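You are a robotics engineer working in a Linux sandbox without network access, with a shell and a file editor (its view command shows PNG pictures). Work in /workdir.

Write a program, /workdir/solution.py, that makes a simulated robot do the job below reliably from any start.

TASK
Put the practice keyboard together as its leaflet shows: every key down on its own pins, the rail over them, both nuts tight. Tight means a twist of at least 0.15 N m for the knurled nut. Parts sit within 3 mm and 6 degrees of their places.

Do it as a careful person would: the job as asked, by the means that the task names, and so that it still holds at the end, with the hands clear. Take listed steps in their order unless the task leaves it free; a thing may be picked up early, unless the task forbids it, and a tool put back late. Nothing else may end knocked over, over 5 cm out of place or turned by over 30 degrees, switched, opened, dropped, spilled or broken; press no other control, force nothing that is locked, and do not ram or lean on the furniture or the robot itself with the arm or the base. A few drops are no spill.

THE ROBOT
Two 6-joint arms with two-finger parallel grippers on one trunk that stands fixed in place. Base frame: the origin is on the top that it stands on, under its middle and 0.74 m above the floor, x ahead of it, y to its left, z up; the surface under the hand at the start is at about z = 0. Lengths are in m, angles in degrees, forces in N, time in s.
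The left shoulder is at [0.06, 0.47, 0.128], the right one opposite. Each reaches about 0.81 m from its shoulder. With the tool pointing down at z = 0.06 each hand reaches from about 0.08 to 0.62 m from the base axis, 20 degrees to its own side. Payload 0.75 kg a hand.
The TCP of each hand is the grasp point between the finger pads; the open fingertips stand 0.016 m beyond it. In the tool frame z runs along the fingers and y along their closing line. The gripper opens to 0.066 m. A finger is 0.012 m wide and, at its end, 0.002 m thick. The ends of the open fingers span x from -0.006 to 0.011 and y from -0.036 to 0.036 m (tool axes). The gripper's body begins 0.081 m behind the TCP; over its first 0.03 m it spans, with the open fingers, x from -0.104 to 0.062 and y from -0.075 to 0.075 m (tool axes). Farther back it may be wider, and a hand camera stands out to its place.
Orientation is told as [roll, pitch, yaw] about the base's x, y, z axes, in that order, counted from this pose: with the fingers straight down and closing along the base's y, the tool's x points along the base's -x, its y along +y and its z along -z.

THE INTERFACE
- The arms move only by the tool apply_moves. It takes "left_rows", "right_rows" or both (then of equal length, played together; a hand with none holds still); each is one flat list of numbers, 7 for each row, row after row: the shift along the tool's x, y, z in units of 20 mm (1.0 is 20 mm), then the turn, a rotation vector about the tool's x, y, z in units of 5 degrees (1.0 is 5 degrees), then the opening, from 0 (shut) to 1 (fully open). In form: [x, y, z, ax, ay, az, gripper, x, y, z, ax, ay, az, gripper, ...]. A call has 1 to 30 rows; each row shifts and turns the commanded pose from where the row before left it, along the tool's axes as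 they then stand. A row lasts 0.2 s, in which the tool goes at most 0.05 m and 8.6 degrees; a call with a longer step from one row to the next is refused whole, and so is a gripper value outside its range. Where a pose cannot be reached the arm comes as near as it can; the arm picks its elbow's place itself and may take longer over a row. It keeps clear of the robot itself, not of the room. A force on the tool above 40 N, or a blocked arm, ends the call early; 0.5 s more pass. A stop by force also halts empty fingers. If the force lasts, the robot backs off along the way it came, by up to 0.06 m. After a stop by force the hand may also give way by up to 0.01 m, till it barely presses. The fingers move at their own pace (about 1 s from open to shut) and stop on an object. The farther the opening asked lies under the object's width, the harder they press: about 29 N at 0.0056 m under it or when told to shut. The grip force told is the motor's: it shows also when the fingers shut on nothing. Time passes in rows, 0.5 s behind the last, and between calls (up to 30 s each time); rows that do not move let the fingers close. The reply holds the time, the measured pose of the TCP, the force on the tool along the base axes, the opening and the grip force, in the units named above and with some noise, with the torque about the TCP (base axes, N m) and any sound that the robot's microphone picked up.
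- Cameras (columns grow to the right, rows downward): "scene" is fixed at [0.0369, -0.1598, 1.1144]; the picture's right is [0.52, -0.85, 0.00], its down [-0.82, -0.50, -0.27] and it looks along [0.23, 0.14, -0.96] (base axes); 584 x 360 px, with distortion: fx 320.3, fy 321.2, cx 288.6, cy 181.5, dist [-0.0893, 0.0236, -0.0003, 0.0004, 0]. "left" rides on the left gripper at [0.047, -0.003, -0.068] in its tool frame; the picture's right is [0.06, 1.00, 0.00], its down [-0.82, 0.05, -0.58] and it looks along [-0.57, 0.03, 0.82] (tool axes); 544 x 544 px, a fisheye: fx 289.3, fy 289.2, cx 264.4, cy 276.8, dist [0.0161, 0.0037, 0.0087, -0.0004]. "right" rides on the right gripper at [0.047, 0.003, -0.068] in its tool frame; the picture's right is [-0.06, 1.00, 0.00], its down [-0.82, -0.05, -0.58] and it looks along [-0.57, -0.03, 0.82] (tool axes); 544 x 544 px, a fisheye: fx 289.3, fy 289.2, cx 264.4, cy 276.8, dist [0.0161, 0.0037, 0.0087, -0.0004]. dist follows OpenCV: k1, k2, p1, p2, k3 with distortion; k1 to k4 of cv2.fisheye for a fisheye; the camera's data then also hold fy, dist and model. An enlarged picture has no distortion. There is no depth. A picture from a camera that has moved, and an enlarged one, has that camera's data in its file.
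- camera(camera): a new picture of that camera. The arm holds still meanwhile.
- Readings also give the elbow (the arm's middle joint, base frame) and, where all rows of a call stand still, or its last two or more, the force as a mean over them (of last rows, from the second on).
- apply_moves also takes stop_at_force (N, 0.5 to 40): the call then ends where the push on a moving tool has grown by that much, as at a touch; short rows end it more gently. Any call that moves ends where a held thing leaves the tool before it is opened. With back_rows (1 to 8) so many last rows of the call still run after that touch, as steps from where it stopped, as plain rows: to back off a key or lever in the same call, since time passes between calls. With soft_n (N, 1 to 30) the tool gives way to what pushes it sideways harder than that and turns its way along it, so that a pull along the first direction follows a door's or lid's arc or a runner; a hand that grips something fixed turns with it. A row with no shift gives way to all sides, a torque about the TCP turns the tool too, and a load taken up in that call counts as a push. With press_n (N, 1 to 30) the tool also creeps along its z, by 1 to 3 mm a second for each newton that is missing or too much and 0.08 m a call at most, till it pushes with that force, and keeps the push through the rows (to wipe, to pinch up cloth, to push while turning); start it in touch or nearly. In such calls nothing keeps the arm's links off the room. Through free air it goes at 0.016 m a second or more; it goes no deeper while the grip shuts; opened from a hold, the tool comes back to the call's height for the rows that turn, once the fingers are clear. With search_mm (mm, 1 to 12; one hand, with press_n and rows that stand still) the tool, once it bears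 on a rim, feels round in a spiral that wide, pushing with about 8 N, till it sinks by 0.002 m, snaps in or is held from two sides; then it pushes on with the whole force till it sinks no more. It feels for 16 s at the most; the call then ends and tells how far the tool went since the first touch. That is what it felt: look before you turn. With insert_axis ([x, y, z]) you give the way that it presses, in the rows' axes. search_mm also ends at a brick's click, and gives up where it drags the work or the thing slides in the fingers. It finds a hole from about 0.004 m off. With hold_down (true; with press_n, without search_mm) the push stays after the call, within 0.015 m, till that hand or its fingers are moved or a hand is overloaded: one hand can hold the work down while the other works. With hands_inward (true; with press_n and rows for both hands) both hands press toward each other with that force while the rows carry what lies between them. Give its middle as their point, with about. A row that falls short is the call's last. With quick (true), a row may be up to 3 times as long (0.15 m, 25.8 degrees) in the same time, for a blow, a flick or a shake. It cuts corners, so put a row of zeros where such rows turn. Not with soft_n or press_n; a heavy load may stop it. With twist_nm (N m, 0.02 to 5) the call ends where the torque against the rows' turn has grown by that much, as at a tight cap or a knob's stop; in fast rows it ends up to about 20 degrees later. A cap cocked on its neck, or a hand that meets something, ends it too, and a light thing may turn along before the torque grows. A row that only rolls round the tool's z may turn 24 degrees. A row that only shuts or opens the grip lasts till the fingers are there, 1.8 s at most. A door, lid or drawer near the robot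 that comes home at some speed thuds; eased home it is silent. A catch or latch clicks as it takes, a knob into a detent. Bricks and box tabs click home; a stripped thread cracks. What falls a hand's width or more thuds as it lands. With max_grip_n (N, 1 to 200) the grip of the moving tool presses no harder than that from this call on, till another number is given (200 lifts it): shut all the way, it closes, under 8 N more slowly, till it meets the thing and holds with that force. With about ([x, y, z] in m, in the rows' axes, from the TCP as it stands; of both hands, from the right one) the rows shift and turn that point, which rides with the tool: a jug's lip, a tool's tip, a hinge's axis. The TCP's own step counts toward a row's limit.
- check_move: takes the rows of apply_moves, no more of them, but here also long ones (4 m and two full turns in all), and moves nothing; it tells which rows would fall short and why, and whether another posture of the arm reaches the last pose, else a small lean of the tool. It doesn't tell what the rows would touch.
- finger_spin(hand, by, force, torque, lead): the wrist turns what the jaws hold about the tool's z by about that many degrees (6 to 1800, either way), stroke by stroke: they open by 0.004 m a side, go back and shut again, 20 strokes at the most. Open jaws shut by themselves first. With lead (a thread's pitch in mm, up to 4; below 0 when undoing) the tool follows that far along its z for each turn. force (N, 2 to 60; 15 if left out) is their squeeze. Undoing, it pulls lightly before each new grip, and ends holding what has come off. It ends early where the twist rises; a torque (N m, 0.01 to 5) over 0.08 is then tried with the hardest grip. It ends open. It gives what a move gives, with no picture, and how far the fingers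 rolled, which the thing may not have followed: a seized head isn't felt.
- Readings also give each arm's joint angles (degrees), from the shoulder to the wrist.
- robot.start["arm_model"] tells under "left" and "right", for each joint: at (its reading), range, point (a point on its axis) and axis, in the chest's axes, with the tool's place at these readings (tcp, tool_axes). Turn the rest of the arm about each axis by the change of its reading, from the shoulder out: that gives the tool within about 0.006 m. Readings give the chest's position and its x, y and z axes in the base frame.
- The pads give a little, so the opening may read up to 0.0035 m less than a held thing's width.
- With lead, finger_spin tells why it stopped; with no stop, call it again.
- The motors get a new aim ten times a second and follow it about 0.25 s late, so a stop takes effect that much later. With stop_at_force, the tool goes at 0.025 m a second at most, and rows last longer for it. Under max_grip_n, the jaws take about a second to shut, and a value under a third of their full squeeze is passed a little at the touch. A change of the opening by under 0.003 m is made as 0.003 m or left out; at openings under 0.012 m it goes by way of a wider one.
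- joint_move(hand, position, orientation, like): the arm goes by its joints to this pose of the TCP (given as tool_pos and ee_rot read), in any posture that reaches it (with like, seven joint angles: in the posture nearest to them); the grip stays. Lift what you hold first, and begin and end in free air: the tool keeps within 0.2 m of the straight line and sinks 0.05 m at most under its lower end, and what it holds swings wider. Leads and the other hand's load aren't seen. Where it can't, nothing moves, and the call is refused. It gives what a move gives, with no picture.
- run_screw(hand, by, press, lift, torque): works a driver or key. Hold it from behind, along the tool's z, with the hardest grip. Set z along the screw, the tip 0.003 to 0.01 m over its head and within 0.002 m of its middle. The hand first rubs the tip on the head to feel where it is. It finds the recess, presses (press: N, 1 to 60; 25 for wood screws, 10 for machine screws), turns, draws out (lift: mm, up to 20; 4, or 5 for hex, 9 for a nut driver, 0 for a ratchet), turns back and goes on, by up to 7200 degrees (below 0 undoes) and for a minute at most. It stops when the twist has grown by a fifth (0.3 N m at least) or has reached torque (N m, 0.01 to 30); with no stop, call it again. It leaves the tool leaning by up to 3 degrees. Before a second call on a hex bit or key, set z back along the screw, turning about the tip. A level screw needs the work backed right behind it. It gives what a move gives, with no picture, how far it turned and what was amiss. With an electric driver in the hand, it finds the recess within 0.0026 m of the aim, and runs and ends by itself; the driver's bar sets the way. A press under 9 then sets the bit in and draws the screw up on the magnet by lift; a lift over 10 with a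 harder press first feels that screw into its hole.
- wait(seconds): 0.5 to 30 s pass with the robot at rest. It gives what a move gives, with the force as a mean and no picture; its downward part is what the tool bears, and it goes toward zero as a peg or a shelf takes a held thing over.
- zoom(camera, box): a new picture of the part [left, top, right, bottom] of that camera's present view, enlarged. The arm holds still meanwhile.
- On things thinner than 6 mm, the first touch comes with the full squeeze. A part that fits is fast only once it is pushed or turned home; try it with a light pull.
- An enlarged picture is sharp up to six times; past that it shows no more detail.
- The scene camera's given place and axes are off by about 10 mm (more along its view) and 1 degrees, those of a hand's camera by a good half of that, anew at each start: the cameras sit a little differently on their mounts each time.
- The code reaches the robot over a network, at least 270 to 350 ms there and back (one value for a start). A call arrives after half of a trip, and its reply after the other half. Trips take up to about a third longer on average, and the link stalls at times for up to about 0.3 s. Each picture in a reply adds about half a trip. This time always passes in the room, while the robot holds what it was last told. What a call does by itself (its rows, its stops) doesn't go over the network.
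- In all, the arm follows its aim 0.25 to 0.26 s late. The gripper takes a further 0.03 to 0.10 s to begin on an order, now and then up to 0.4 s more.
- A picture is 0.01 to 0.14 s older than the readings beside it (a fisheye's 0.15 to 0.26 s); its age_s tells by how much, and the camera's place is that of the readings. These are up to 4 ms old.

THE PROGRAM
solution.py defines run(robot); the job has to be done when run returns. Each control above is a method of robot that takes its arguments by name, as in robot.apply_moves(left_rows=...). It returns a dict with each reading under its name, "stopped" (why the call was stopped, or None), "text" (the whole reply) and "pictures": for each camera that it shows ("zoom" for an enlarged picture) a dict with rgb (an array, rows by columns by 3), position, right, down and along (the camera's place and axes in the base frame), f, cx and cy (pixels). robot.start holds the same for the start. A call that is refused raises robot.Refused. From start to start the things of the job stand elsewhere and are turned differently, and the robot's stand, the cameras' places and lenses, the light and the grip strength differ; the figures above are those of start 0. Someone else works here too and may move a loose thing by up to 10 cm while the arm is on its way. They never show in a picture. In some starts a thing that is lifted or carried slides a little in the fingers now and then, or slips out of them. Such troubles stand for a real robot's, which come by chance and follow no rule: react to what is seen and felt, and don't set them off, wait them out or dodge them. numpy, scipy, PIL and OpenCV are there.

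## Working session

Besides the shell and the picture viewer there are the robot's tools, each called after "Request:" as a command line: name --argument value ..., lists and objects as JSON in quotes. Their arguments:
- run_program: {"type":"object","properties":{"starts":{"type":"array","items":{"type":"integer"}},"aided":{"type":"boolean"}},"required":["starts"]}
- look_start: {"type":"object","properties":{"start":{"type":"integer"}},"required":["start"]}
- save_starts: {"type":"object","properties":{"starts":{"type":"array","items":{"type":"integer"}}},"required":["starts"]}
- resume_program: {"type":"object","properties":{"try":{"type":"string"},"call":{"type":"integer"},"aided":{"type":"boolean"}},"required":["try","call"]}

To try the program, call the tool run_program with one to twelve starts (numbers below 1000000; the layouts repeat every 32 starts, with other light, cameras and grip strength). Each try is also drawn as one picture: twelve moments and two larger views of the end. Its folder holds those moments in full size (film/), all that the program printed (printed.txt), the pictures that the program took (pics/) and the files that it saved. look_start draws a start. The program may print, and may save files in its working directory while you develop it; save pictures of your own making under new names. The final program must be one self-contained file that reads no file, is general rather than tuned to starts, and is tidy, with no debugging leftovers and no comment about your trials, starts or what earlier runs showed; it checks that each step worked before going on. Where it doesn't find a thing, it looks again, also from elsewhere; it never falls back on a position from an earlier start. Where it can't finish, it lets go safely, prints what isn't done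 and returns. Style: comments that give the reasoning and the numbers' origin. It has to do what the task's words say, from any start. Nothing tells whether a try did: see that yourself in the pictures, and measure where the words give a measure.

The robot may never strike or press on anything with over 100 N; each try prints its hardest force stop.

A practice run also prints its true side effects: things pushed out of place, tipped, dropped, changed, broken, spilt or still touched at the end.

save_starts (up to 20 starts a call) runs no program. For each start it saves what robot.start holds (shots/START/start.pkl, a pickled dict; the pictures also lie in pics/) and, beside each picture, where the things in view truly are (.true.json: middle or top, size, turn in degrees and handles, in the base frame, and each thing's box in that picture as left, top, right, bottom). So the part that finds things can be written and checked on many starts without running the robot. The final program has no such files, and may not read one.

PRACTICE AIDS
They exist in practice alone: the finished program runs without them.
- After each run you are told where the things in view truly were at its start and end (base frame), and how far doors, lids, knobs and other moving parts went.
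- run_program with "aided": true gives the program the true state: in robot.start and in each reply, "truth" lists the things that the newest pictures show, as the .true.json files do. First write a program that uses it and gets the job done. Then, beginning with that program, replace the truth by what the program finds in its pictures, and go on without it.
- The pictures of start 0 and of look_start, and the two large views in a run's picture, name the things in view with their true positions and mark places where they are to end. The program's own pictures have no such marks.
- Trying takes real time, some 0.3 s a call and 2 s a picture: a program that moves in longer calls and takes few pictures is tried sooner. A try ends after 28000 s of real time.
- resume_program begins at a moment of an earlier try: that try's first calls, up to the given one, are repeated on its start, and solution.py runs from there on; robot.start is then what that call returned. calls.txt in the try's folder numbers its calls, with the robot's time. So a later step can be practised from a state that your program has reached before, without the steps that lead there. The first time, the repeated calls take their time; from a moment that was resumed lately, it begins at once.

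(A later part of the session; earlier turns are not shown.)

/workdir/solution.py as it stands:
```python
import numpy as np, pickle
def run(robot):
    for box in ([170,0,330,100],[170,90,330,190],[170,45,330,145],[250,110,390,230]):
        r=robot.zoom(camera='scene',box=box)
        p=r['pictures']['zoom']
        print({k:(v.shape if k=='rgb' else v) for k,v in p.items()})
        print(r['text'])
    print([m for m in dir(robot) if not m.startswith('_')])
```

Request:
run_program --starts '[2]'

```text
start 2: the program ran to its end; ended at 2 s after 4 calls; force stops 0; side effects: none; picture: runs/003_start2/film.png
truly, at the start (base frame, m): key bed middle [0.317, -0.204, 0.038], turned -89.0 degrees; red dot key middle [0.314, -0.487, 0.009], turned -86.0 degrees; sharp key middle [0.339, -0.007, 0.014], turned -92.0 degrees; orange dot key middle [0.423, 0.245, 0.009], turned -112.0 degrees; sharp key middle [0.321, -0.415, 0.014], turned -84.0 degrees; yellow dot key middle [0.253, 0.089, 0.009], turned -86.0 degrees; green dot key middle [0.342, -0.645, 0.009], turned -91.0 degrees; sharp key middle [0.387, -0.697, 0.014], turned -83.0 degrees; teal dot key middle [0.317, -0.048, 0.009], turned -93.0 degrees; sharp key middle [0.461, 0.114, 0.014], turned -99.0 degrees; blue dot key middle [0.282, -0.372, 0.009], turned -90.0 degrees; sharp key middle [0.323, -0.533, 0.014], turned -93.0 degrees; purple dot key middle [0.256, -0.588, 0.009], turned -84.0 degrees; pink dot key middle [0.302, 0.034, 0.009], turned -91.0 degrees; key stop rail middle [0.571, 0.038, 0.006], turned 11.0 degrees; knurled nut middle [0.471, -0.554, 0.007], turned -155.0 degrees
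truly, at the end (base frame, m): key bed middle [0.317, -0.204, 0.038], turned -89.0 degrees; red dot key middle [0.314, -0.487, 0.009], turned -86.0 degrees; sharp key middle [0.339, -0.007, 0.014], turned -92.0 degrees; orange dot key middle [0.423, 0.245, 0.009], turned -112.0 degrees; sharp key middle [0.321, -0.415, 0.014], turned -84.0 degrees; yellow dot key middle [0.253, 0.089, 0.009], turned -86.0 degrees; green dot key middle [0.342, -0.645, 0.009], turned -91.0 degrees; sharp key middle [0.387, -0.697, 0.014], turned -83.0 degrees; teal dot key middle [0.317, -0.048, 0.009], turned -93.0 degrees; sharp key middle [0.461, 0.114, 0.014], turned -99.0 degrees; blue dot key middle [0.282, -0.372, 0.009], turned -90.0 degrees; sharp key middle [0.323, -0.533, 0.014], turned -93.0 degrees; purple dot key middle [0.256, -0.588, 0.009], turned -84.0 degrees; pink dot key middle [0.302, 0.034, 0.009], turned -91.0 degrees; key stop rail middle [0.571, 0.038, 0.006], turned 11.0 degrees; knurled nut middle [0.471, -0.554, 0.007], turned -155.0 degrees
{'position': array([-0.0207,  0.4332,  1.0066]), 'right': array([-0.8153, -0.579 ,  0.    ]), 'down': array([-0.4801,  0.6761, -0.5589]), 'along': array([ 0.3236, -0.4557, -0.8292]), 'f': 1554.5, 'cx': 429.7, 'cy': 643.3, 'age_s': 0.076, 'rgb': (359, 584, 3)}
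3.48 times; it has an f, cx and cy of its own
{'position': array([-0.0207,  0.4332,  1.0066]), 'right': array([-0.8153, -0.579 ,  0.    ]), 'down': array([-0.4801,  0.6761, -0.5589]), 'along': array([ 0.3236, -0.4557, -0.8292]), 'f': 1593.0, 'cx': 431.5, 'cy': 328.9, 'age_s': 0.089, 'rgb': (359, 584, 3)}
3.57 times; it has an f, cx and cy of its own
{'position': array([-0.0207,  0.4332,  1.0066]), 'right': array([-0.8153, -0.579 ,  0.    ]), 'down': array([-0.4801,  0.6761, -0.5589]), 'along': array([ 0.3236, -0.4557, -0.8292]), 'f': 1578.2, 'cx': 430.8, 'cy': 488.1, 'age_s': 0.093, 'rgb': (359, 584, 3)}
3.54 times; it has an f, cx and cy of its own
{'position': array([-0.0207,  0.4332,  1.0066]), 'right': array([-0.8153, -0.579 ,  0.    ]), 'down': array([-0.4801,  0.6761, -0.5589]), 'along': array([ 0.3236, -0.4557, -0.8292]), 'f': 1332.1, 'cx': 197.3, 'cy': 214.0, 'age_s': 0.093, 'rgb': (359, 584, 3)}
2.98 times; it has an f, cx and cy of its own
['Refused', 'start']
```

```bash
cd /workdir; ls -R runs/003_start2; cat runs/003_start2/calls.txt
```

```text
runs/003_start2:
calls.txt
film
film.png
pics
printed.txt
solution.py

runs/003_start2/film:
00_0s.png
01_0s.png
02_0s.png
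03_0s.png
04_0s.png
05_0s.png
06_2s.png
07_2s.png
08_2s.png
09_2s.png
10_2s.png
11_2s.png

runs/003_start2/pics:
000_left.json
000_left.png
000_right.json
000_right.png
000_scene.json
000_scene.png
001_zoom.json
001_zoom.png
002_zoom.json
002_zoom.png
003_zoom.json
003_zoom.png
004_zoom.json
004_zoom.png
1 0.2 s zoom
2 0.7 s zoom
3 1.3 s zoom
4 1.8 s zoom
```

```bash
cd /workdir; python3 -c "
import cv2, numpy as np
ims=[cv2.resize(cv2.imread(f'runs/003_start2/pics/00{i}_zoom.png'),None,fx=1.5,fy=1.5,interpolation=cv2.INTER_CUBIC) for i in range(1,5)]
cv2.imwrite('pics/a.png',np.vstack([np.hstack(ims[:2]),np.hstack(ims[2:])]))"
```

```text
(no output)
```

View /workdir/pics/a.png

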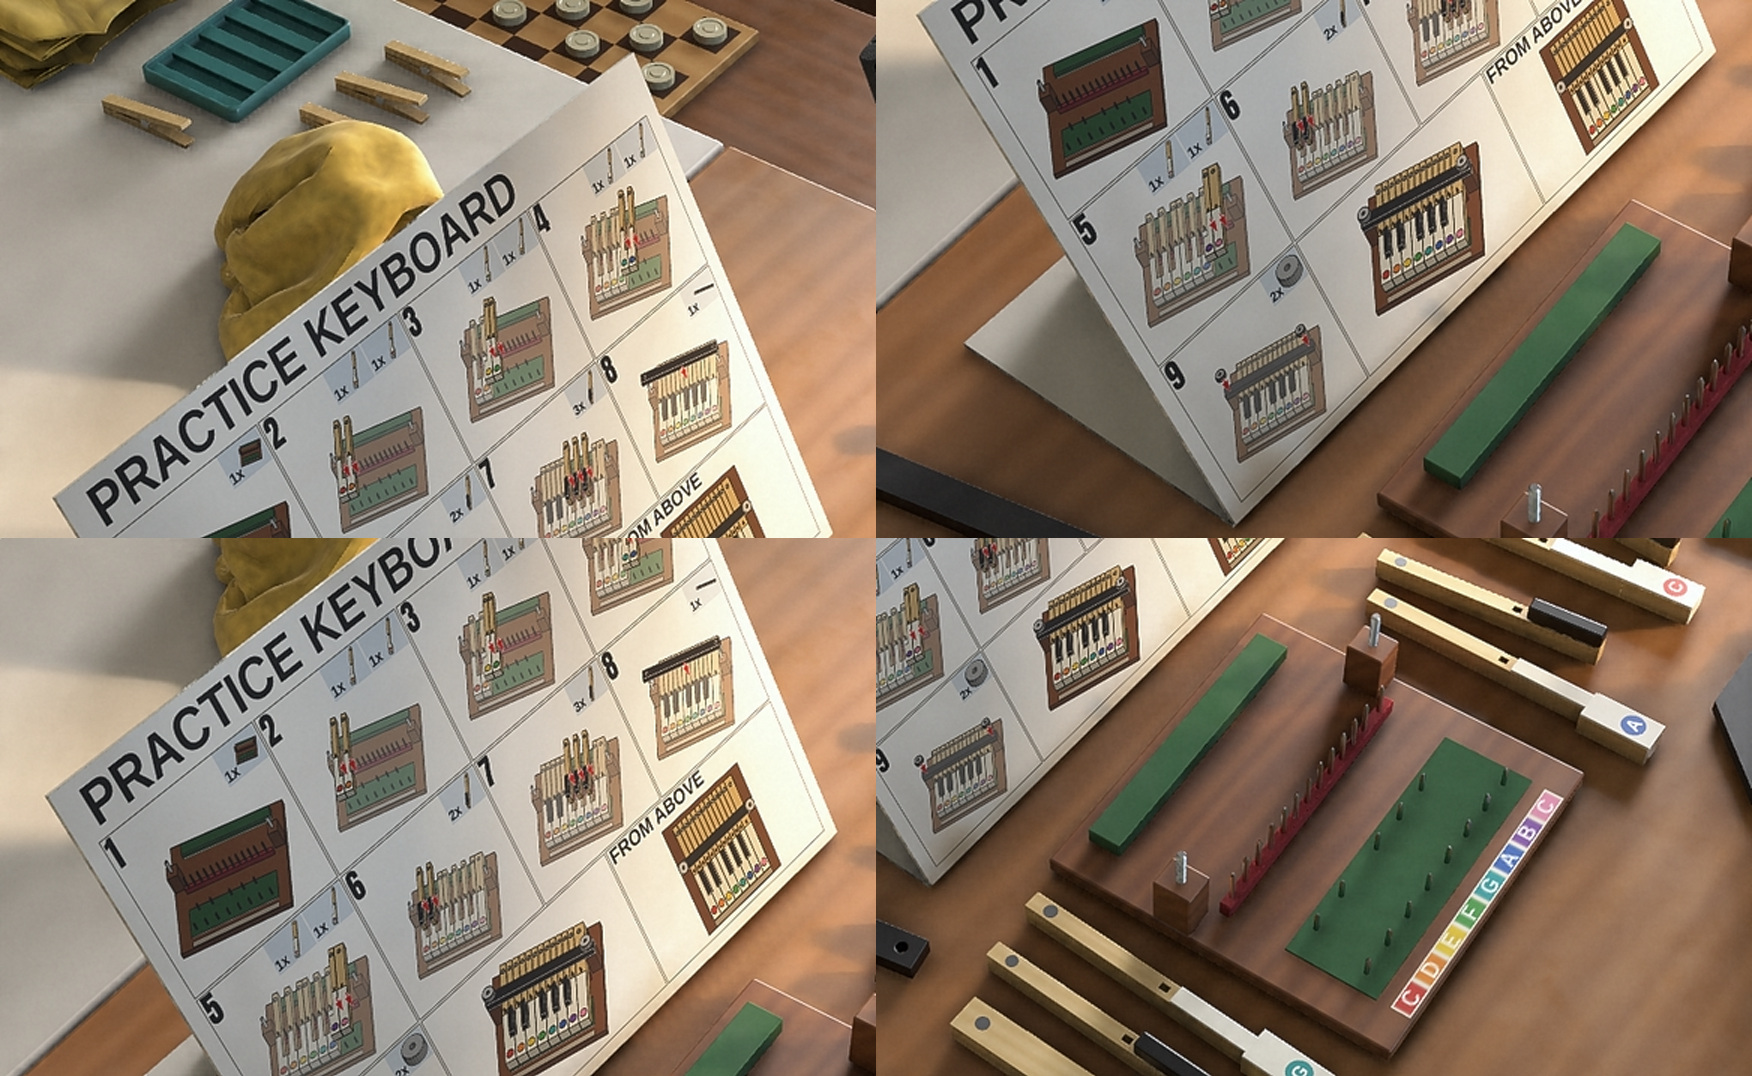

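```bash
mkdir -p /workdir/dev; cd /workdir; cat > dev/base0.py <<'EOF'
import numpy as np, pickle, cv2, time
from scipy.spatial.transform import Rotation as Rot
np.set_printoptions(precision=4,suppress=True,linewidth=200)
R0=np.diag([-1.,1.,-1.])
def rpy(r,p,y): return Rot.from_euler('xyz',[r,p,y],degrees=True).as_matrix()@R0
def to_rpy(R): return Rot.from_matrix(R@R0.T).as_euler('xyz',degrees=True)
class Arm:
    def __init__(s,robot,side):
        s.robot=robot; s.side=side; s.last=robot.start
        s.cp,s.cR=s.pose(); s.grip=1.0
    def pose(s):
        return np.array(s.last[s.side+'_tool_pos']),rpy(*s.last[s.side+'_ee_rot'])
    def rows(s,p,R,grip=None,step=0.03,astep=7,n=None):
        g=s.grip if grip is None else grip
        rv=Rot.from_matrix(s.cR.T@R).as_rotvec()
        if n is None: n=int(max(1,np.ceil(np.linalg.norm(p-s.cp)/step),np.ceil(np.degrees(np.linalg.norm(rv))/astep)))
        rows=[];Rc=s.cR.copy()
        for i in range(n):
            rows.append(list(Rc.T@(p-s.cp)/n/0.02)+list(np.degrees(rv)/n/5)+[g])
            Rc=Rc@Rot.from_rotvec(rv/n).as_matrix()
        return rows
    def go(s,p,R=None,grip=None,hold=0,step=0.03,n=None,verbose=True,**kw):
        p=np.array(p,float); R=s.cR if R is None else R
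        rows=s.rows(p,R,grip,step,n=n)
        if grip is not None: s.grip=grip
        rows+= [[0]*6+[s.grip]]*hold
        for i in range(0,len(rows),30):
            s.last=s.robot.apply_moves(**{s.side+'_rows':[float(v) for r in rows[i:i+30] for v in r]},**kw)
        s.cp,s.cR=p,R
        q,Q=s.pose()
        if verbose: print(s.side,'t',s.last['t'],'cmd',p,'err mm',np.round((q-p)*1000,1),'rot err',np.round(np.degrees(Rot.from_matrix(Q@R.T).as_rotvec()),1),'F',s.last[s.side+'_force'],'open',s.last[s.side+'_opening'],s.last['stopped'],list(s.last.get('pictures',{})))
        return s.last
EOF
cat dev/base0.py > solution.py; cat >> solution.py <<'EOF'
def run(robot):
    print(robot.start.get('truth'))
    R=Arm(robot,'right'); L=Arm(robot,'left')
    L.go([0.34,0.3,0.25],rpy(0,0,0))
    print(L.last['text'])
    R.go([0.30,-0.025,0.2],rpy(0,0,0))
    for i in range(3): R.go(R.cp,hold=3)
    robot.camera(camera='right')
    R.go([0.30,-0.025,0.25],rpy(0,-30,0))
    r=robot.camera(camera='right'); print(r['text']); print(r.keys())
    for box in ([100,150,272,322],[272,150,444,322],[100,300,272,472],[272,300,444,472]):
        r=robot.zoom(camera='right',box=box); p=r['pictures']['zoom']
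        print({k:(v.shape if k=='rgb' else v) for k,v in p.items()},r['text'])
    R.go([0.30,-0.025,0.15],rpy(0,30,0))
    robot.camera(camera='right')
    for box in ([0,0,544,544],[100,100,444,444],[172,172,372,372]):
        r=robot.zoom(camera='right',box=box); p=r['pictures']['zoom']
        print({k:(v.shape if k=='rgb' else v) for k,v in p.items()},r['text'])
    for d in [0.0005]*6+[-0.0005]*8+[0.002]*3+[-0.002]*3:
        R.go(R.cp+[d,0,0])
    for d in [0.0005]*6+[-0.0005]*8+[0.002]*3+[-0.002]*3:
        R.go(R.cp+[0,d,0])
    for d in [0.0005]*6+[-0.0005]*8+[0.002]*3+[-0.002]*3:
        R.go(R.cp+[0,0,d])
EOF
```

```text
(no output)
```

Request:
run_program --starts '[0]' --aided true

```text
start 0: the program ran to its end; ended at 79 s after 77 calls; force stops 0; side effects: none; picture: runs/004_start0/film.png
truly, at the start (base frame, m): key bed middle [0.305, -0.025, 0.038], turned -99.0 degrees; red dot key middle [0.324, -0.293, 0.009], turned 94.0 degrees; sharp key middle [0.318, 0.201, 0.014], turned -89.0 degrees; orange dot key middle [0.32, 0.385, 0.009], turned -90.0 degrees; sharp key middle [0.268, -0.243, 0.014], turned -87.0 degrees; yellow dot key middle [0.308, 0.327, 0.009], turned -101.0 degrees; green dot key middle [0.299, -0.454, 0.009], turned -93.0 degrees; sharp key middle [0.354, -0.505, 0.014], turned 100.0 degrees; teal dot key middle [0.333, 0.15, 0.009], turned -87.0 degrees; sharp key middle [0.4, 0.46, 0.014], turned -106.0 degrees; blue dot key middle [0.32, -0.193, 0.009], turned -90.0 degrees; sharp key middle [0.354, -0.339, 0.014], turned -87.0 degrees; purple dot key middle [0.28, -0.387, 0.009], turned -84.0 degrees; pink dot key middle [0.292, 0.255, 0.009], turned -82.0 degrees; key stop rail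 middle [0.475, 0.265, 0.006], turned -90.0 degrees; knurled nut middle [0.571, -0.351, 0.007], turned 68.0 degrees
truly, at the end (base frame, m): key bed middle [0.305, -0.025, 0.038], turned -99.0 degrees; red dot key middle [0.324, -0.293, 0.009], turned 94.0 degrees; sharp key middle [0.318, 0.201, 0.014], turned -89.0 degrees; orange dot key middle [0.32, 0.385, 0.009], turned -90.0 degrees; sharp key middle [0.268, -0.243, 0.014], turned -87.0 degrees; yellow dot key middle [0.308, 0.327, 0.009], turned -101.0 degrees; green dot key middle [0.299, -0.454, 0.009], turned -93.0 degrees; sharp key middle [0.354, -0.505, 0.014], turned 100.0 degrees; teal dot key middle [0.333, 0.15, 0.009], turned -87.0 degrees; sharp key middle [0.4, 0.46, 0.014], turned -106.0 degrees; blue dot key middle [0.32, -0.193, 0.009], turned -90.0 degrees; sharp key middle [0.354, -0.339, 0.014], turned -87.0 degrees; purple dot key middle [0.28, -0.387, 0.009], turned -84.0 degrees; pink dot key middle [0.292, 0.255, 0.009], turned -82.0 degrees; key stop rail middle [0.475, 0.265, 0.006], turned -90.0 degrees; knurled nut middle [0.571, -0.351, 0.007], turned 68.0 degrees
F [6.0, 9.3, 0.4] open 0.066 None []
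right t 60.5 cmd [ 0.299 -0.026  0.151] err mm [  0.7   2.3 -12.1] rot err [-1.2  0.4  0.1] F [5.0, 6.7, 0.5] open 0.066 None []
right t 61.5 cmd [ 0.299  -0.026   0.1515] err mm [  0.4   2.2 -12. ] rot err [-1.2  0.4  0.1] F [0.8, 1.8, -1.8] open 0.066 None []
right t 62.5 cmd [ 0.299 -0.026  0.152] err mm [  0.4   2.2 -12.1] rot err [-1.2  0.4  0.1] F [1.0, 1.5, -3.0] open 0.066 None []
right t 63.5 cmd [ 0.299  -0.026   0.1525] err mm [  0.8   1.9 -12.4] rot err [-1.2  0.4  0.1] F [9.3, 11.1, 0.6] open 0.066 None []
right t 64.4 cmd [ 0.299 -0.026  0.153] err mm [  0.8   1.9 -12.7] rot err [-1.2  0.4  0.1] F [7.5, 10.0, 0.2] open 0.066 None []
right t 65.4 cmd [ 0.299  -0.026   0.1525] err mm [  0.7   1.7 -11.3] rot err [-1.2  0.4  0.2] F [-2.2, -3.0, -2.6] open 0.066 None []
right t 66.4 cmd [ 0.299 -0.026  0.152] err mm [  0.7   1.7 -10.5] rot err [-1.2  0.4  0.2] F [0.8, 1.9, -1.8] open 0.066 None []
right t 67.4 cmd [ 0.299  -0.026   0.1515] err mm [ 0.9  1.5 -9.8] rot err [-1.1  0.3  0.2] F [7.6, 10.8, 1.8] open 0.066 None []
right t 68.4 cmd [ 0.299 -0.026  0.151] err mm [ 0.9  1.3 -9.2] rot err [-1.1  0.3  0.2] F [8.3, 10.0, 1.9] open 0.066 None []
right t 69.4 cmd [ 0.299  -0.026   0.1505] err mm [ 1.1  1.4 -8.6] rot err [-1.   0.3  0.1] F [8.4, 9.8, 1.8] open 0.066 None []
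right t 70.4 cmd [ 0.299 -0.026  0.15 ] err mm [ 1.1  1.4 -8. ] rot err [-1.   0.3  0.1] F [6.7, 8.2, 1.9] open 0.066 None []
right t 71.4 cmd [ 0.299  -0.026   0.1495] err mm [ 1.1  1.4 -7.4] rot err [-1.   0.3  0.1] F [7.1, 7.8, 1.4] open 0.066 None []
right t 72.4 cmd [ 0.299 -0.026  0.149] err mm [ 0.7  1.3 -9.4] rot err [-1.2  0.4  0.1] F [9.2, 11.4, 2.2] open 0.066 None []
right t 73.4 cmd [ 0.299 -0.026  0.151] err mm [  0.7   1.3 -11.2] rot err [-1.2  0.4  0. ] F [-0.9, -0.9, -2.7] open 0.066 None []
right t 74.4 cmd [ 0.299 -0.026  0.153] err mm [  0.6   0.8 -12.6] rot err [-1.3  0.5  0.2] F [0.7, 1.7, -2.7] open 0.066 None []
right t 75.4 cmd [ 0.299 -0.026  0.155] err mm [  0.7   0.9 -10.4] rot err [-1.2  0.2  0.1] F [-2.5, -2.4, -3.0] open 0.066 None []
right t 76.4 cmd [ 0.299 -0.026  0.153] err mm [ 0.8  0.9 -7.9] rot err [-1.1  0.2  0.1] F [3.4, 4.7, -0.4] open 0.066 None []
right t 77.4 cmd [ 0.299 -0.026  0.151] err mm [ 0.8  1.1 -9.6] rot err [-1.2  0.4  0.1] F [8.7, 12.5, 3.2] open 0.066 None []
right t 78.4 cmd [ 0.299 -0.026  0.149] err mm [ 1.1  1.1 -8.6] rot err [-1.   0.3  0.1] F [8.4, 11.9, 1.0] open 0.066 None []
```

```bash
cd /workdir; cut -c1-420 runs/004_start0/printed.txt | head -100; ls runs/004_start0/pics
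```

```text
[{'name': 'key bed', 'centre': [0.305, -0.025, 0.038], 'size': [0.24, 0.238, 0.075], 'yaw': -99.0, 'tilt': 0, 'foot_top_z': [0.0, 0.075]}, {'name': 'red dot key', 'centre': [0.324, -0.293, 0.009], 'size': [0.022, 0.211, 0.018], 'yaw': 94.0, 'tilt': 0, 'foot_top_z': [0.0, 0.018]}, {'name': 'sharp key', 'centre': [0.318, 0.201, 0.014], 'size': [0.012, 0.16, 0.028], 'yaw': -89.0, 'tilt': 0, 'foot_top_z': [0.0, 0.028]}, 
left t 2.1 cmd [0.34 0.3  0.25] err mm [ 3.7  0.3 -1.6] rot err [-0.1  0.2  0.3] F [4.6, -2.7, 2.7] open 0.066 None []
t: 2.1
left_tool_pos: [0.3437, 0.3003, 0.2484]
left_ee_rot: [-0.1, 0.2, 0.3]
left_force: [4.6, -2.7, 2.7]
left_ft_torque: [0.07, -0.01, 0.02]
left_opening: 0.066
left_grasp_force: 0.1
left_joint angles: [30.8, -5.3, 0.0, 92.3, 0.2, 93.2, 31.1]
left_elbow: [0.0869, 0.454, 0.432]
right_tool_pos: [0.3561, -0.2181, 0.2242]
right_ee_rot: [-0.7, 0.5, 0.2]
right_force: [-1.4, -0.8, -0.4]
right_ft_torque: [0.06, 0.0, 0.01]
right_opening: 0.066
right_grasp_force: 0.1
right_joint angles: [40.5, 6.3, 0.0, 82.9, -0.2, 91.7, 40.2]
right_elbow: [0.1301, -0.41, 0.4199]
left joints allow a turn about the tool's z of: [200.0, -140.0]
chest position: [0.0, 0.0, 0.1281]
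chest axes: [[1.0, 0.0, 0.0], [0.0, 1.0, 0.0], [0.0, 0.0, 1.0]]
right t 4.3 cmd [ 0.3   -0.025  0.2  ] err mm [ 0.1 -0.5 -0.1] rot err [-0.4 -0.   0.2] F [-5.6, -9.1, -4.2] open 0.066 None []
right t 5.9 cmd [ 0.3   -0.025  0.2  ] err mm [0.5 0.  0.3] rot err [-0.4 -0.   0.2] F [-4.5, -9.4, -3.7] open 0.066 None []
right t 7.5 cmd [ 0.3   -0.025  0.2  ] err mm [0.6 0.  0.4] rot err [-0.4 -0.   0.2] F [-3.6, -8.1, -4.1] open 0.066 None []
right t 9.1 cmd [ 0.3   -0.025  0.2  ] err mm [0.5 0.  0.3] rot err [-0.4 -0.   0.2] F [-3.6, -7.0, -3.5] open 0.066 None []
right t 11.3 cmd [ 0.3   -0.025  0.25 ] err mm [-0.2  3.5 -8.1] rot err [-1.3  0.6  0.2] F [4.4, 10.2, 3.2] open 0.066 None []
taken
dict_keys(['stopped', 'text', 'taken', 'truth', 'pictures'])
{'position': array([ 0.2246, -0.0176,  0.2787]), 'right': array([0.0493, 0.9988, 0.0069]), 'down': array([ 0.4259, -0.0272,  0.9044]), 'along': array([ 0.9035, -0.0417, -0.4267]), 'f': 766.8, 'cx': 522.2, 'cy': 405.7, 'age_s': 0.19, 'rgb': (544, 544, 3)} 2.65 times; it has an f, cx and cy of its own
{'position': array([ 0.2246, -0.0176,  0.2787]), 'right': array([0.0492, 0.9988, 0.007 ]), 'down': array([ 0.4258, -0.0273,  0.9044]), 'along': array([ 0.9035, -0.0416, -0.4266]), 'f': 738.9, 'cx': -19.7, 'cy': 404.3, 'age_s': 0.205, 'rgb': (544, 544, 3)} 2.55 times; it has an f, cx and cy of its own
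{'position': array([ 0.2251, -0.0178,  0.2788]), 'right': array([0.0498, 0.9988, 0.0062]), 'down': array([ 0.4228, -0.0267,  0.9058]), 'along': array([ 0.9048, -0.0425, -0.4235]), 'f': 662.8, 'cx': 513.0, 'cy': -53.5, 'age_s': 0.187, 'rgb': (544, 544, 3)} 2.29 times; it has an f, cx and cy of its own
{'position': array([ 0.2252, -0.0179,  0.2789]), 'right': array([0.0498, 0.9988, 0.0062]), 'down': array([ 0.4225, -0.0267,  0.9059]), 'along': array([ 0.9049, -0.0425, -0.4233]), 'f': 643.6, 'cx': -10.7, 'cy': -52.0, 'age_s': 0.202, 'rgb': (544, 544, 3)} 2.22 times; it has an f, cx and cy of its own
right t 16.2 cmd [ 0.3   -0.025  0.15 ] err mm [1.2 0.3 0.7] rot err [-0.3 -0.6  0.2] F [-7.7, -9.5, -2.9] open 0.066 None []
{'position': array([ 0.2926, -0.0202,  0.2345]), 'right': array([ 0.0487,  0.9983, -0.0311]), 'down': array([ 0.9944, -0.0454,  0.0957]), 'along': array([ 0.0942, -0.0356, -0.9949]), 'f': 126.8, 'cx': 271.8, 'cy': 271.8, 'age_s': 0.201, 'rgb': (544, 544, 3)} 0.44 times; it has an f, cx and cy of its own
{'position': array([ 0.2926, -0.0202,  0.2345]), 'right': array([ 0.0487,  0.9983, -0.0311]), 'down': array([ 0.9944, -0.0454,  0.0957]), 'along': array([ 0.0942, -0.0356, -0.9949]), 'f': 348.2, 'cx': 256.2, 'cy': 281.6, 'age_s': 0.195, 'rgb': (544, 544, 3)} 1.20 times; it has an f, cx and cy of its own
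{'position': array([ 0.2926, -0.0202,  0.2345]), 'right': array([ 0.0487,  0.9983, -0.031 ]), 'down': array([ 0.9944, -0.0454,  0.0957]), 'along': array([ 0.0942, -0.0355, -0.9949]), 'f': 721.4, 'cx': 249.4, 'cy': 285.9, 'age_s': 0.187, 'rgb': (544, 544, 3)} 2.49 times; it has an f, cx and cy of its own
right t 19.0 cmd [ 0.3005 -0.025   0.15  ] err mm [-0.1  1.   1. ] rot err [-0.1 -0.2  0.2] F [-5.1, -7.3, -2.4] open 0.066 None []
right t 20.0 cmd [ 0.301 -0.025  0.15 ] err mm [0.9 0.8 1. ] rot err [-0.2 -0.2  0.1] F [-9.6, -10.7, -3.5] open 0.066 None []
right t 21.0 cmd [ 0.3015 -0.025   0.15  ] err mm [0.4 0.9 1. ] rot err [-0.2 -0.2  0.1] F [-7.7, -9.0, -3.1] open 0.066 None []
right t 22.0 cmd [ 0.302 -0.025  0.15 ] err mm [0.1 1.1 0.2] rot err [-0.3 -0.1  0.2] F [-8.8, -10.9, -3.3] open 0.066 None []
right t 23.0 cmd [ 0.3025 -0.025   0.15  ] err mm [-0.4  1.2  0.2] rot err [-0.3 -0.1  0.2] F [-8.3, -10.6, -3.0] open 0.066 None []
right t 24.0 cmd [ 0.303 -0.025  0.15 ] err mm [-0.8  1.2  0.2] rot err [-0.3 -0.1  0.2] F [-7.4, -9.3, -2.3] open 0.066 None []
right t 25.0 cmd [ 0.3025 -0.025   0.15  ] err mm [-0.2  1.2  0.2] rot err [-0.2 -0.1  0.2] F [-7.7, -8.3, -1.8] open 0.066 None []
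right t 26.0 cmd [ 0.302 -0.025  0.15 ] err mm [0.3 1.2 0.2] rot err [-0.2 -0.1  0.2] F [-5.4, -6.0, -1.9] open 0.066 None []
right t 27.0 cmd [ 0.3015 -0.025   0.15  ] err mm [0.9 1.2 0.2] rot err [-0.2 -0.1  0.2] F [-3.9, -5.7, -1.1] open 0.066 None []
right t 28.0 cmd [ 0.301 -0.025  0.15 ] err mm [ 1.2  0.9 -0.3] rot err [-0.3 -0.1  0.2] F [4.4, 5.0, 2.3] open 0.066 None []
right t 29.0 cmd [ 0.3005 -0.025   0.15  ] err mm [ 1.7  0.9 -0.4] rot err [-0.3  0.   0.2] F [-1.5, -0.5, 0.5] open 0.066 None []
right t 30.0 cmd [ 0.3   -0.025  0.15 ] err mm [ 2.1  0.5 -1.8] rot err [-0.4  0.   0.2] F [4.8, 4.3, 2.1] open 0.066 None []
right t 31.0 cmd [ 0.2995 -0.025   0.15  ] err mm [ 2.6  0.5 -1.9] rot err [-0.4  0.   0.2] F [2.6, 4.1, 0.9] open 0.066 None []
right t 32.0 cmd [ 0.299 -0.025  0.15 ] err mm [ 2.5  0.4 -4.6] rot err [-0.7  0.3  0. ] F [7.3, 8.6, 3.0] open 0.066 None []
right t 33.2 cmd [ 0.301 -0.025  0.15 ] err mm [ 0.9  0.3 -2.5] rot err [-0.5  0.1  0.1] F [-0.6, -1.5, -0.2] open 0.066 None []
right t 34.2 cmd [ 0.303 -0.025  0.15 ] err mm [-0.8  0.3 -2.6] rot err [-0.6  0.   0.2] F [-4.2, -6.4, -1.4] open 0.066 None []
right t 35.3 cmd [ 0.305 -0.025  0.15 ] err mm [-0.7  1.2  0.1] rot err [-0.2 -0.3  0.2] F [-9.0, -9.9, -2.8] open 0.066 None []
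right t 36.3 cmd [ 0.303 -0.025  0.15 ] err mm [1.5 1.  0.4] rot err [-0.2 -0.3  0.2] F [0.3, 0.1, 1.7] open 0.066 None []
right t 37.3 cmd [ 0.301 -0.025  0.15 ] err mm [ 2.5  0.2 -5.7] rot err [-0.8  0.1 -0. ] F [6.4, 8.5, 2.3] open 0.066 None []
right t 38.3 cmd [ 0.299 -0.025  0.15 ] err mm [ 2.4  1.  -8.3] rot err [-0.9  0.3  0.1] F [8.9, 10.4, 2.9] open 0.066 None []
right t 39.3 cmd [ 0.299  -0.0245  0.15  ] err mm [ 2.3  0.5 -8.2] rot err [-0.9  0.3  0.1] F [8.7, 10.7, 2.2] open 0.066 None []
right t 40.3 cmd [ 0.299 -0.024  0.15 ] err mm [ 2.4  0.  -8. ] rot err [-0.9  0.3  0.1] F [2.1, 2.7, -0.3] open 0.066 None []
right t 41.3 cmd [ 0.299  -0.0235  0.15  ] err mm [ 2.3 -0.4 -7.9] rot err [-0.9  0.3  0.1] F [3.3, 3.5, -0.6] open 0.066 None []
right t 42.3 cmd [ 0.299 -0.023  0.15 ] err mm [ 3.   0.2 -5.7] rot err [-0.7  0.  -0.1] F [-4.9, -6.0, -3.3] open 0.066 None []
right t 43.3 cmd [ 0.299  -0.0225  0.15  ] err mm [ 3.  -0.2 -5.5] rot err [-0.6  0.  -0. ] F [-4.6, -7.2, -3.4] open 0.066 None []
right t 44.3 cmd [ 0.299 -0.022  0.15 ] err mm [ 2.4 -0.3 -3.8] rot err [-0.5 -0.2 -0.1] F [-6.3, -7.9, -3.5] open 0.066 None []
right t 45.4 cmd [ 0.299  -0.0225  0.15  ] err mm [ 2.5  0.5 -2.6] rot err [-0.6 -0.2 -0.1] F [-5.8, -7.2, -3.3] open 0.066 None []
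right t 46.4 cmd [ 0.299 -0.023  0.15 ] err mm [ 2.5  1.  -2.5] rot err [-0.5 -0.2 -0.1] F [-2.9, -3.4, -0.9] open 0.066 None []
right t 47.4 cmd [ 0.299  -0.0235  0.15  ] err mm [ 2.4  1.5 -2.5] rot err [-0.5 -0.2 -0.1] F [-0.1, 0.4, -0.3] open 0.066 None []
right t 48.4 cmd [ 0.299 -0.024  0.15 ] err mm [ 1.7  1.1 -4.6] rot err [-0.8  0.  -0.1] F [6.6, 7.4, 2.8] open 0.066 None []
right t 49.4 cmd [ 0.299  -0.0245  0.15  ] err mm [ 1.5  1.7 -6.5] rot err [-0.9  0.1  0. ] F [6.7, 9.4, 2.3] open 0.066 None []
right t 50.4 cmd [ 0.299 -0.025  0.15 ] err mm [ 1.2  1.8 -7.6] rot err [-1.   0.2  0.1] F [7.8, 11.5, 1.8] open 0.066 None []
right t 51.4 cmd [ 0.299  -0.0255  0.15  ] err mm [ 0.9  1.6 -9.8] rot err [-1.1  0.4  0.1] F [8.9, 12.2, 1.9] open 0.066 None []
right t 52.4 cmd [ 0.299 -0.026  0.15 ] err mm [ 0.9  2.1 -9.7] rot err [-1.1  0.4  0.1] F [8.0, 11.2, 1.4] open 0.066 None []
right t 53.4 cmd [ 0.299 -0.024  0.15 ] err mm [ 1.   0.1 -9.5] rot err [-1.1  0.4  0.1] F [0.7, 1.1, -1.2] open 0.066 None []
right t 54.4 cmd [ 0.299 -0.022  0.15 ] err mm [ 2.2 -0.3 -4. ] rot err [-0.5 -0.2 -0. ] F [-5.1, -8.0, -3.3] open 0.066 None []
right t 55.4 cmd [ 0.299 -0.02   0.15 ] err mm [ 3.1 -1.4 -0.9] rot err [-0.3 -0.5 -0.2] F [-8.1, -10.4, -3.8] open 0.066 None []
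right t 56.4 cmd [ 0.299 -0.022  0.15 ] err mm [ 2.3  0.3 -1.7] rot err [-0.5 -0.3 -0.1] F [3.7, 6.1, 1.7] open 0.066 None []
right t 57.5 cmd [ 0.299 -0.024  0.15 ] err mm [ 1.   1.  -7.9] rot err [-1.   0.2 -0. ] F [8.1, 10.1, 2.0] open 0.066 None []
right t 58.5 cmd [ 0.299 -0.026  0.15 ] err mm [  0.6   2.4 -11.5] rot err [-1.3  0.5  0.2] F [9.6, 13.2, 2.6] open 0.066 None []
right t 59.5 cmd [ 0.299  -0.026   0.1505] err mm [  0.6   2.3 -11.8] rot err [-1.2  0.4  0.1] F [6.0, 9.3, 0.4] open 0.066 None []
right t 60.5 cmd [ 0.299 -0.026  0.151] err mm [  0.7   2.3 -12.1] rot err [-1.2  0.4  0.1] F [5.0, 6.7, 0.5] open 0.066 None []
right t 61.5 cmd [ 0.299  -0.026   0.1515] err mm [  0.4   2.2 -12. ] rot err [-1.2  0.4  0.1] F [0.8, 1.8, -1.8] open 0.066 None []
right t 62.5 cmd [ 0.299 -0.026  0.152] err mm [  0.4   2.2 -12.1] rot err [-1.2  0.4  0.1] F [1.0, 1.5, -3.0] open 0.066 None []
right t 63.5 cmd [ 0.299  -0.026   0.1525] err mm [  0.8   1.9 -12.4] rot err [-1.2  0.4  0.1] F [9.3, 11.1, 0.6] open 0.066 None []
right t 64.4 cmd [ 0.299 -0.026  0.153] err mm [  0.8   1.9 -12.7] rot err [-1.2  0.4  0.1] F [7.5, 10.0, 0.2] open 0.066 None []
right t 65.4 cmd [ 0.299  -0.026   0.1525] err mm [  0.7   1.7 -11.3] rot err [-1.2  0.4  0.2] F [-2.2, -3.0, -2.6] open 0.066 None []
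right t 66.4 cmd [ 0.299 -0.026  0.152] err mm [  0.7   1.7 -10.5] rot err [-1.2  0.4  0.2] F [0.8, 1.9, -1.8] open 0.066 None []
right t 67.4 cmd [ 0.299  -0.026   0.1515] err mm [ 0.9  1.5 -9.8] rot err [-1.1  0.3  0.2] F [7.6, 10.8, 1.8] open 0.066 None []
right t 68.4 cmd [ 0.299 -0.026  0.151] err mm [ 0.9  1.3 -9.2] rot err [-1.1  0.3  0.2] F [8.3, 10.0, 1.9] open 0.066 None []
right t 69.4 cmd [ 0.299  -0.026   0.1505] err mm [ 1.1  1.4 -8.6] rot err [-1.   0.3  0.1] F [8.4, 9.8, 1.8] open 0.066 None []
right t 70.4 cmd [ 0.299 -0.026  0.15 ] err mm [ 1.1  1.4 -8. ] rot err [-1.   0.3  0.1] F [6.7, 8.2, 1.9] open 0.066 None []
right t 71.4 cmd [ 0.299  -0.026   0.1495] err mm [ 1.1  1.4 -7.4] rot err [-1.   0.3  0.1] F [7.1, 7.8, 1.4] open 0.066 None []
right t 72.4 cmd [ 0.299 -0.026  0.149] err mm [ 0.7  1.3 -9.4] rot err [-1.2  0.4  0.1] F [9.2, 11.4, 2.2] open 0.066 None []
right t 73.4 cmd [ 0.299 -0.026  0.151] err mm [  0.7   1.3 -11.2] rot err [-1.2  0.4  0. ] F [-0.9, -0.9, -2.7] open 0.066 None []
right t 74.4 cmd [ 0.299 -0.026  0.153] err mm [  0.6   0.8 -12.6] rot err [-1.3  0.5  0.2] F [0.7, 1.7, -2.7] open 0.066 None []
right t 75.4 cmd [ 0.299 -0.026  0.155] err mm [  0.7   0.9 -10.4] rot err [-1.2  0.2  0.1] F [-2.5, -2.4, -3.0] open 0.066 None []
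right t 76.4 cmd [ 0.299 -0.026  0.153] err mm [ 0.8  0.9 -7.9] rot err [-1.1  0.2  0.1] F [3.4, 4.7, -0.4] open 0.066 None []
right t 77.4 cmd [ 0.299 -0.026  0.151] err mm [ 0.8  1.1 -9.6] rot err [-1.2  0.4  0.1] F [8.7, 12.5, 3.2] open 0.066 None []
right t 78.4 cmd [ 0.299 -0.026  0.149] err mm [ 1.1  1.1 -8.6] rot err [-1.   0.3  0.1] F [8.4, 11.9, 1.0] open 0.066 None []
000_left.json
000_left.png
000_right.json
000_right.png
000_scene.json
000_scene.png
007_right.json
007_right.png
010_right.json
010_right.png
011_zoom.json
011_zoom.png
012_zoom.json
012_zoom.png
013_zoom.json
013_zoom.png
014_zoom.json
014_zoom.png
016_right.json
016_right.png
018_zoom.json
018_zoom.png
019_zoom.json
019_zoom.png
020_zoom.json
020_zoom.png
```

```bash
cd /workdir; cat > dev/tile.py <<'EOF'
import cv2, numpy as np, sys
out=sys.argv[1]; cols=int(sys.argv[2]); scale=float(sys.argv[3]); fs=sys.argv[4:]
ims=[]
for f in fs:
    im=cv2.imread(f)
    im=cv2.resize(im,None,fx=scale,fy=scale,interpolation=cv2.INTER_CUBIC if scale>1 else cv2.INTER_AREA)
    cv2.putText(im,f.split('/')[-1][:-4],(3,14),0,0.5,(0,255,255),1)
    ims.append(im)
H=max(i.shape[0] for i in ims); W=max(i.shape[1] for i in ims)
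ims=[cv2.copyMakeBorder(i,0,H-i.shape[0],0,W-i.shape[1],0) for i in ims]
while len(ims)%cols: ims.append(np.zeros_like(ims[0]))
cv2.imwrite(out,np.vstack([np.hstack(ims[i:i+cols]) for i in range(0,len(ims),cols)]))
EOF
P=runs/004_start0/pics; python3 dev/tile.py pics/a.png 3 1 $P/007_right.png $P/010_right.png $P/016_right.png $P/013_zoom.png $P/014_zoom.png $P/011_zoom.png $P/012_zoom.png $P/019_zoom.png $P/020_zoom.png
```

```text
(no output)
```

View /workdir/pics/a.png

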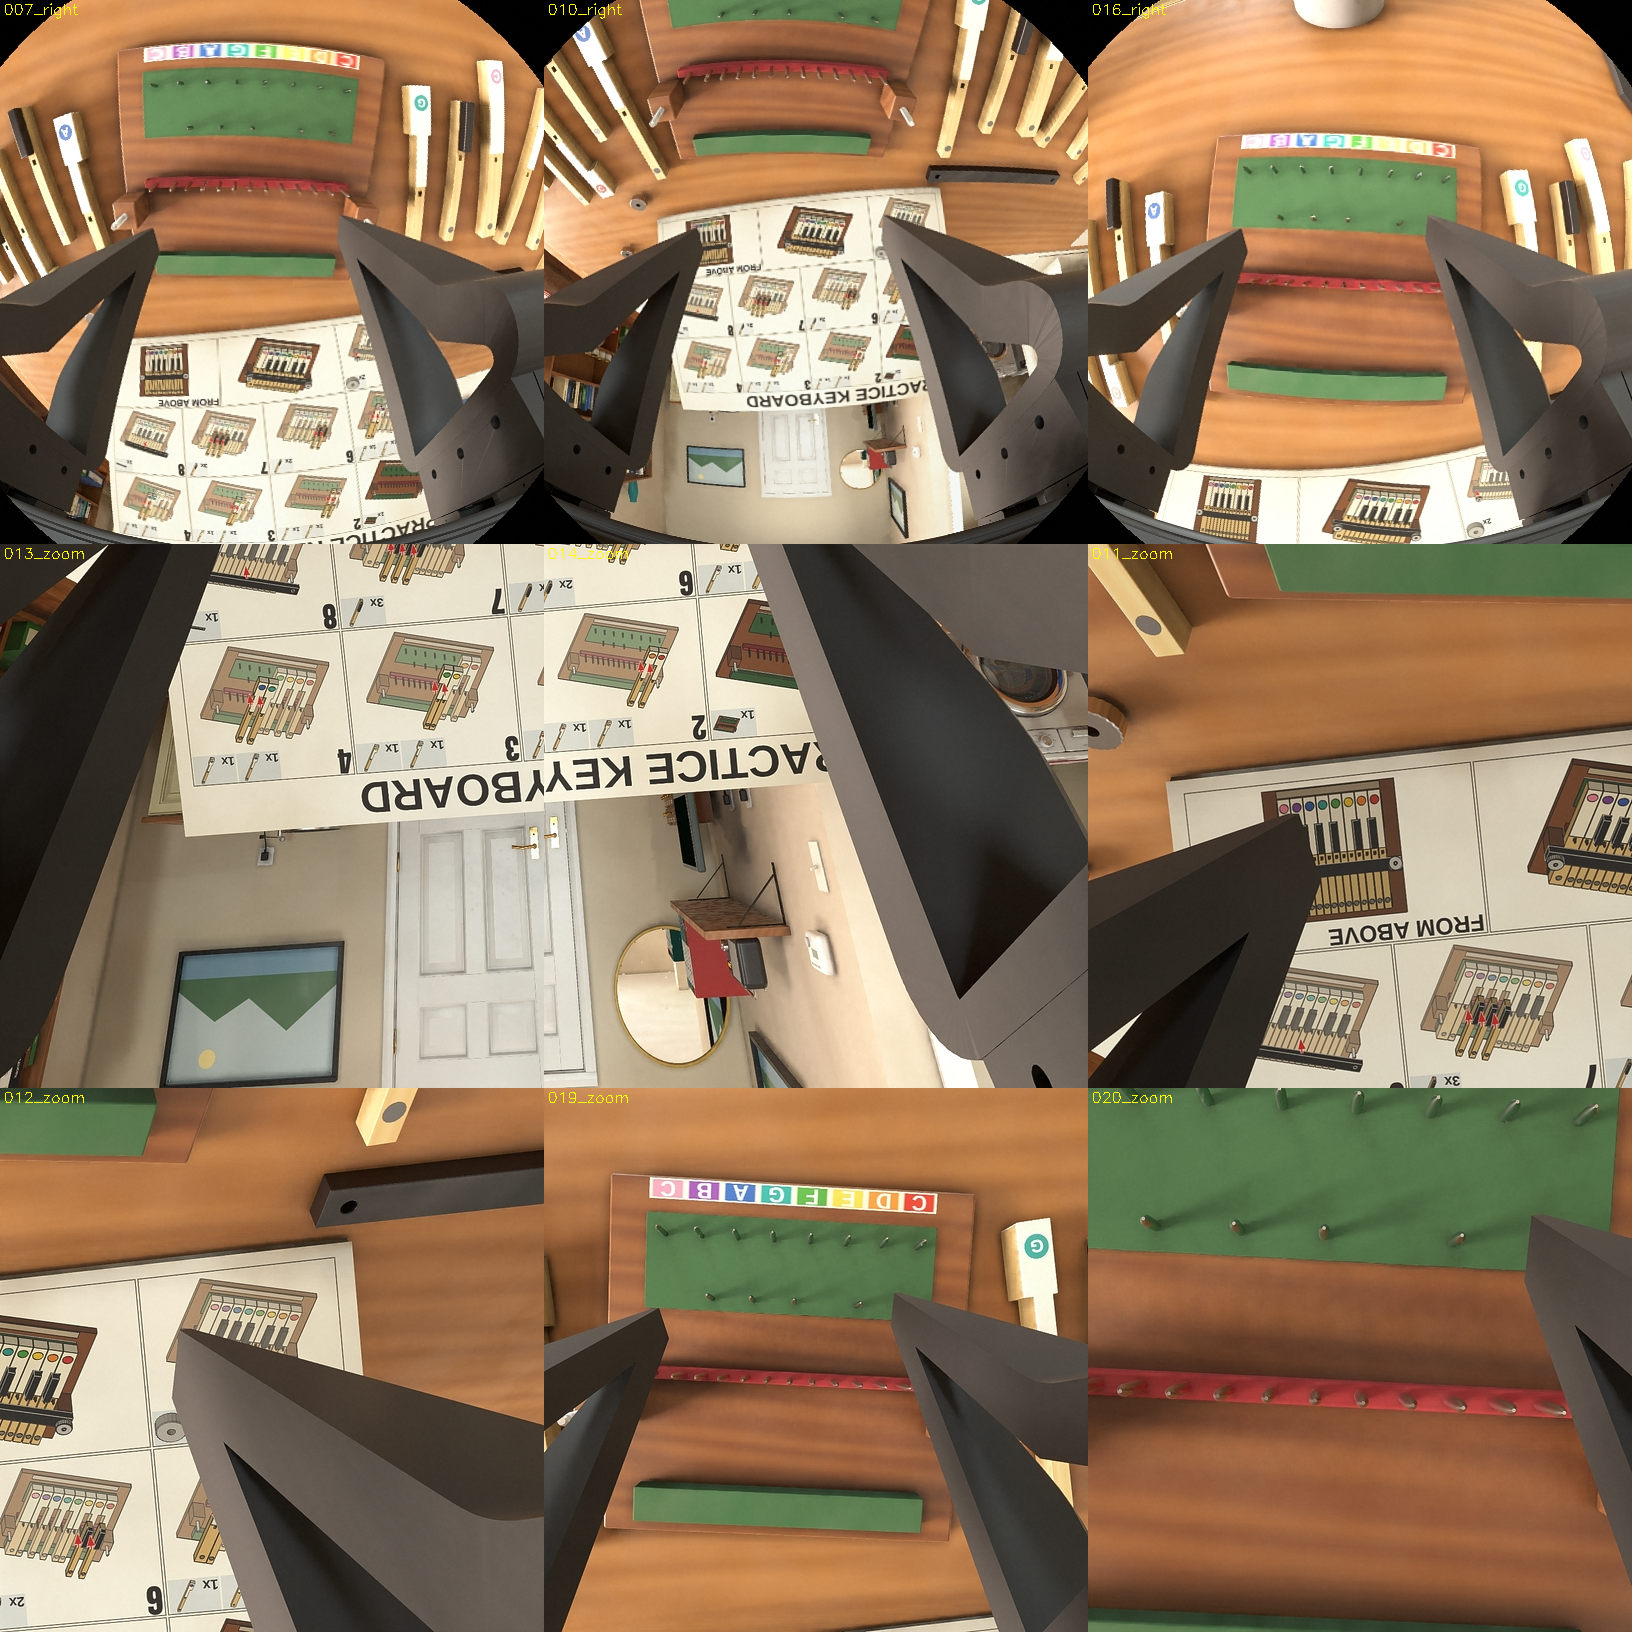

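```bash
cd /workdir; cat >> dev/base0.py <<'EOF'
CAMP={'left':np.array([0.047,-0.003,-0.068]),'right':np.array([0.047,0.003,-0.068])}
def camR(side):
    s=1 if side=='left' else -1
    M=np.array([[0.06*s,1,0],[-0.82,0.05*s,-0.58],[-0.57,0.03*s,0.82]]).T
    u,_,v=np.linalg.svd(M); return u@v
def fish(pic,X):
    X=np.atleast_2d(X); r=np.hypot(X[:,0],X[:,1])+1e-12; th=np.arctan2(r,X[:,2]); k=pic['dist']
    td=th*(1+k[0]*th**2+k[1]*th**4+k[2]*th**6+k[3]*th**8)
    return np.c_[pic['f']*td*X[:,0]/r+pic['cx'],pic['fy']*td*X[:,1]/r+pic['cy']]
def zoom_at(arm,P,half):
    p,R=arm.pose(); C=p+R@CAMP[arm.side]; Rc=R@camR(arm.side)
    X=(np.array(P)-C)@Rc; uv=fish(arm.robot.start['pictures'][arm.side],X)[0]
    h=289*half/np.linalg.norm(X)
    u=np.clip(uv,h,544-h)
    return arm.robot.zoom(camera=arm.side,box=[int(u[0]-h),int(u[1]-h),int(u[0]+h),int(u[1]+h)])
def look(arm,P,dist,pitch,yaw,roll=0,off=-22):
    """camera at dist from P; P lies off degrees from the optical axis toward the picture's top"""
    R=Rot.from_euler('z',yaw,degrees=True).as_matrix()@rpy(roll,pitch,0)
    d=R@camR(arm.side)@np.array([0,np.sin(np.radians(off)),np.cos(np.radians(off))])
    C=np.array(P)-dist*d
    p=C-R@CAMP[arm.side]
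    return arm.go(p,R,hold=2)
EOF
cat dev/base0.py > solution.py; cat >> solution.py <<'EOF'
def run(robot):
    R=Arm(robot,'right'); L=Arm(robot,'left')
    L.go([0.30,0.35,0.25],rpy(0,0,0))
    B=np.array([0.305,-0.025,0.02])
    for pitch,yaw,roll,dist in [(10,0,0,0.3),(-20,0,0,0.3),(-40,0,0,0.3),(-35,45,0,0.3),(-35,85,0,0.3),(30,0,0,0.3)]:
        look(R,B,dist,pitch,yaw,roll,off=-28)
        zoom_at(R,B,0.15)
        for dx in (-0.06,0.06):
            for dy in (-0.06,0.06):
                zoom_at(R,B+[dx,dy,0],0.07)
    R.go([0.30,-0.3,0.25],rpy(0,0,0))
    for pitch,yaw,roll,dist in [(-35,-45,0,0.3),(-35,-85,0,0.3)]:
        look(L,B,dist,pitch,yaw,roll,off=-28)
        zoom_at(L,B,0.15)
        for dx in (-0.06,0.06):
            for dy in (-0.06,0.06):
                zoom_at(L,B+[dx,dy,0],0.07)
    L.go([0.30,0.35,0.25],rpy(0,0,0))
    R.go([0.36,-0.08,0.22],rpy(0,-25,0),hold=2)
    robot.camera(camera='right')
    for u in (170,250,330):
        for v in (230,320):
            robot.zoom(camera='right',box=[u-45,v-45,u+45,v+45])
EOF
```

```text
(no output)
```

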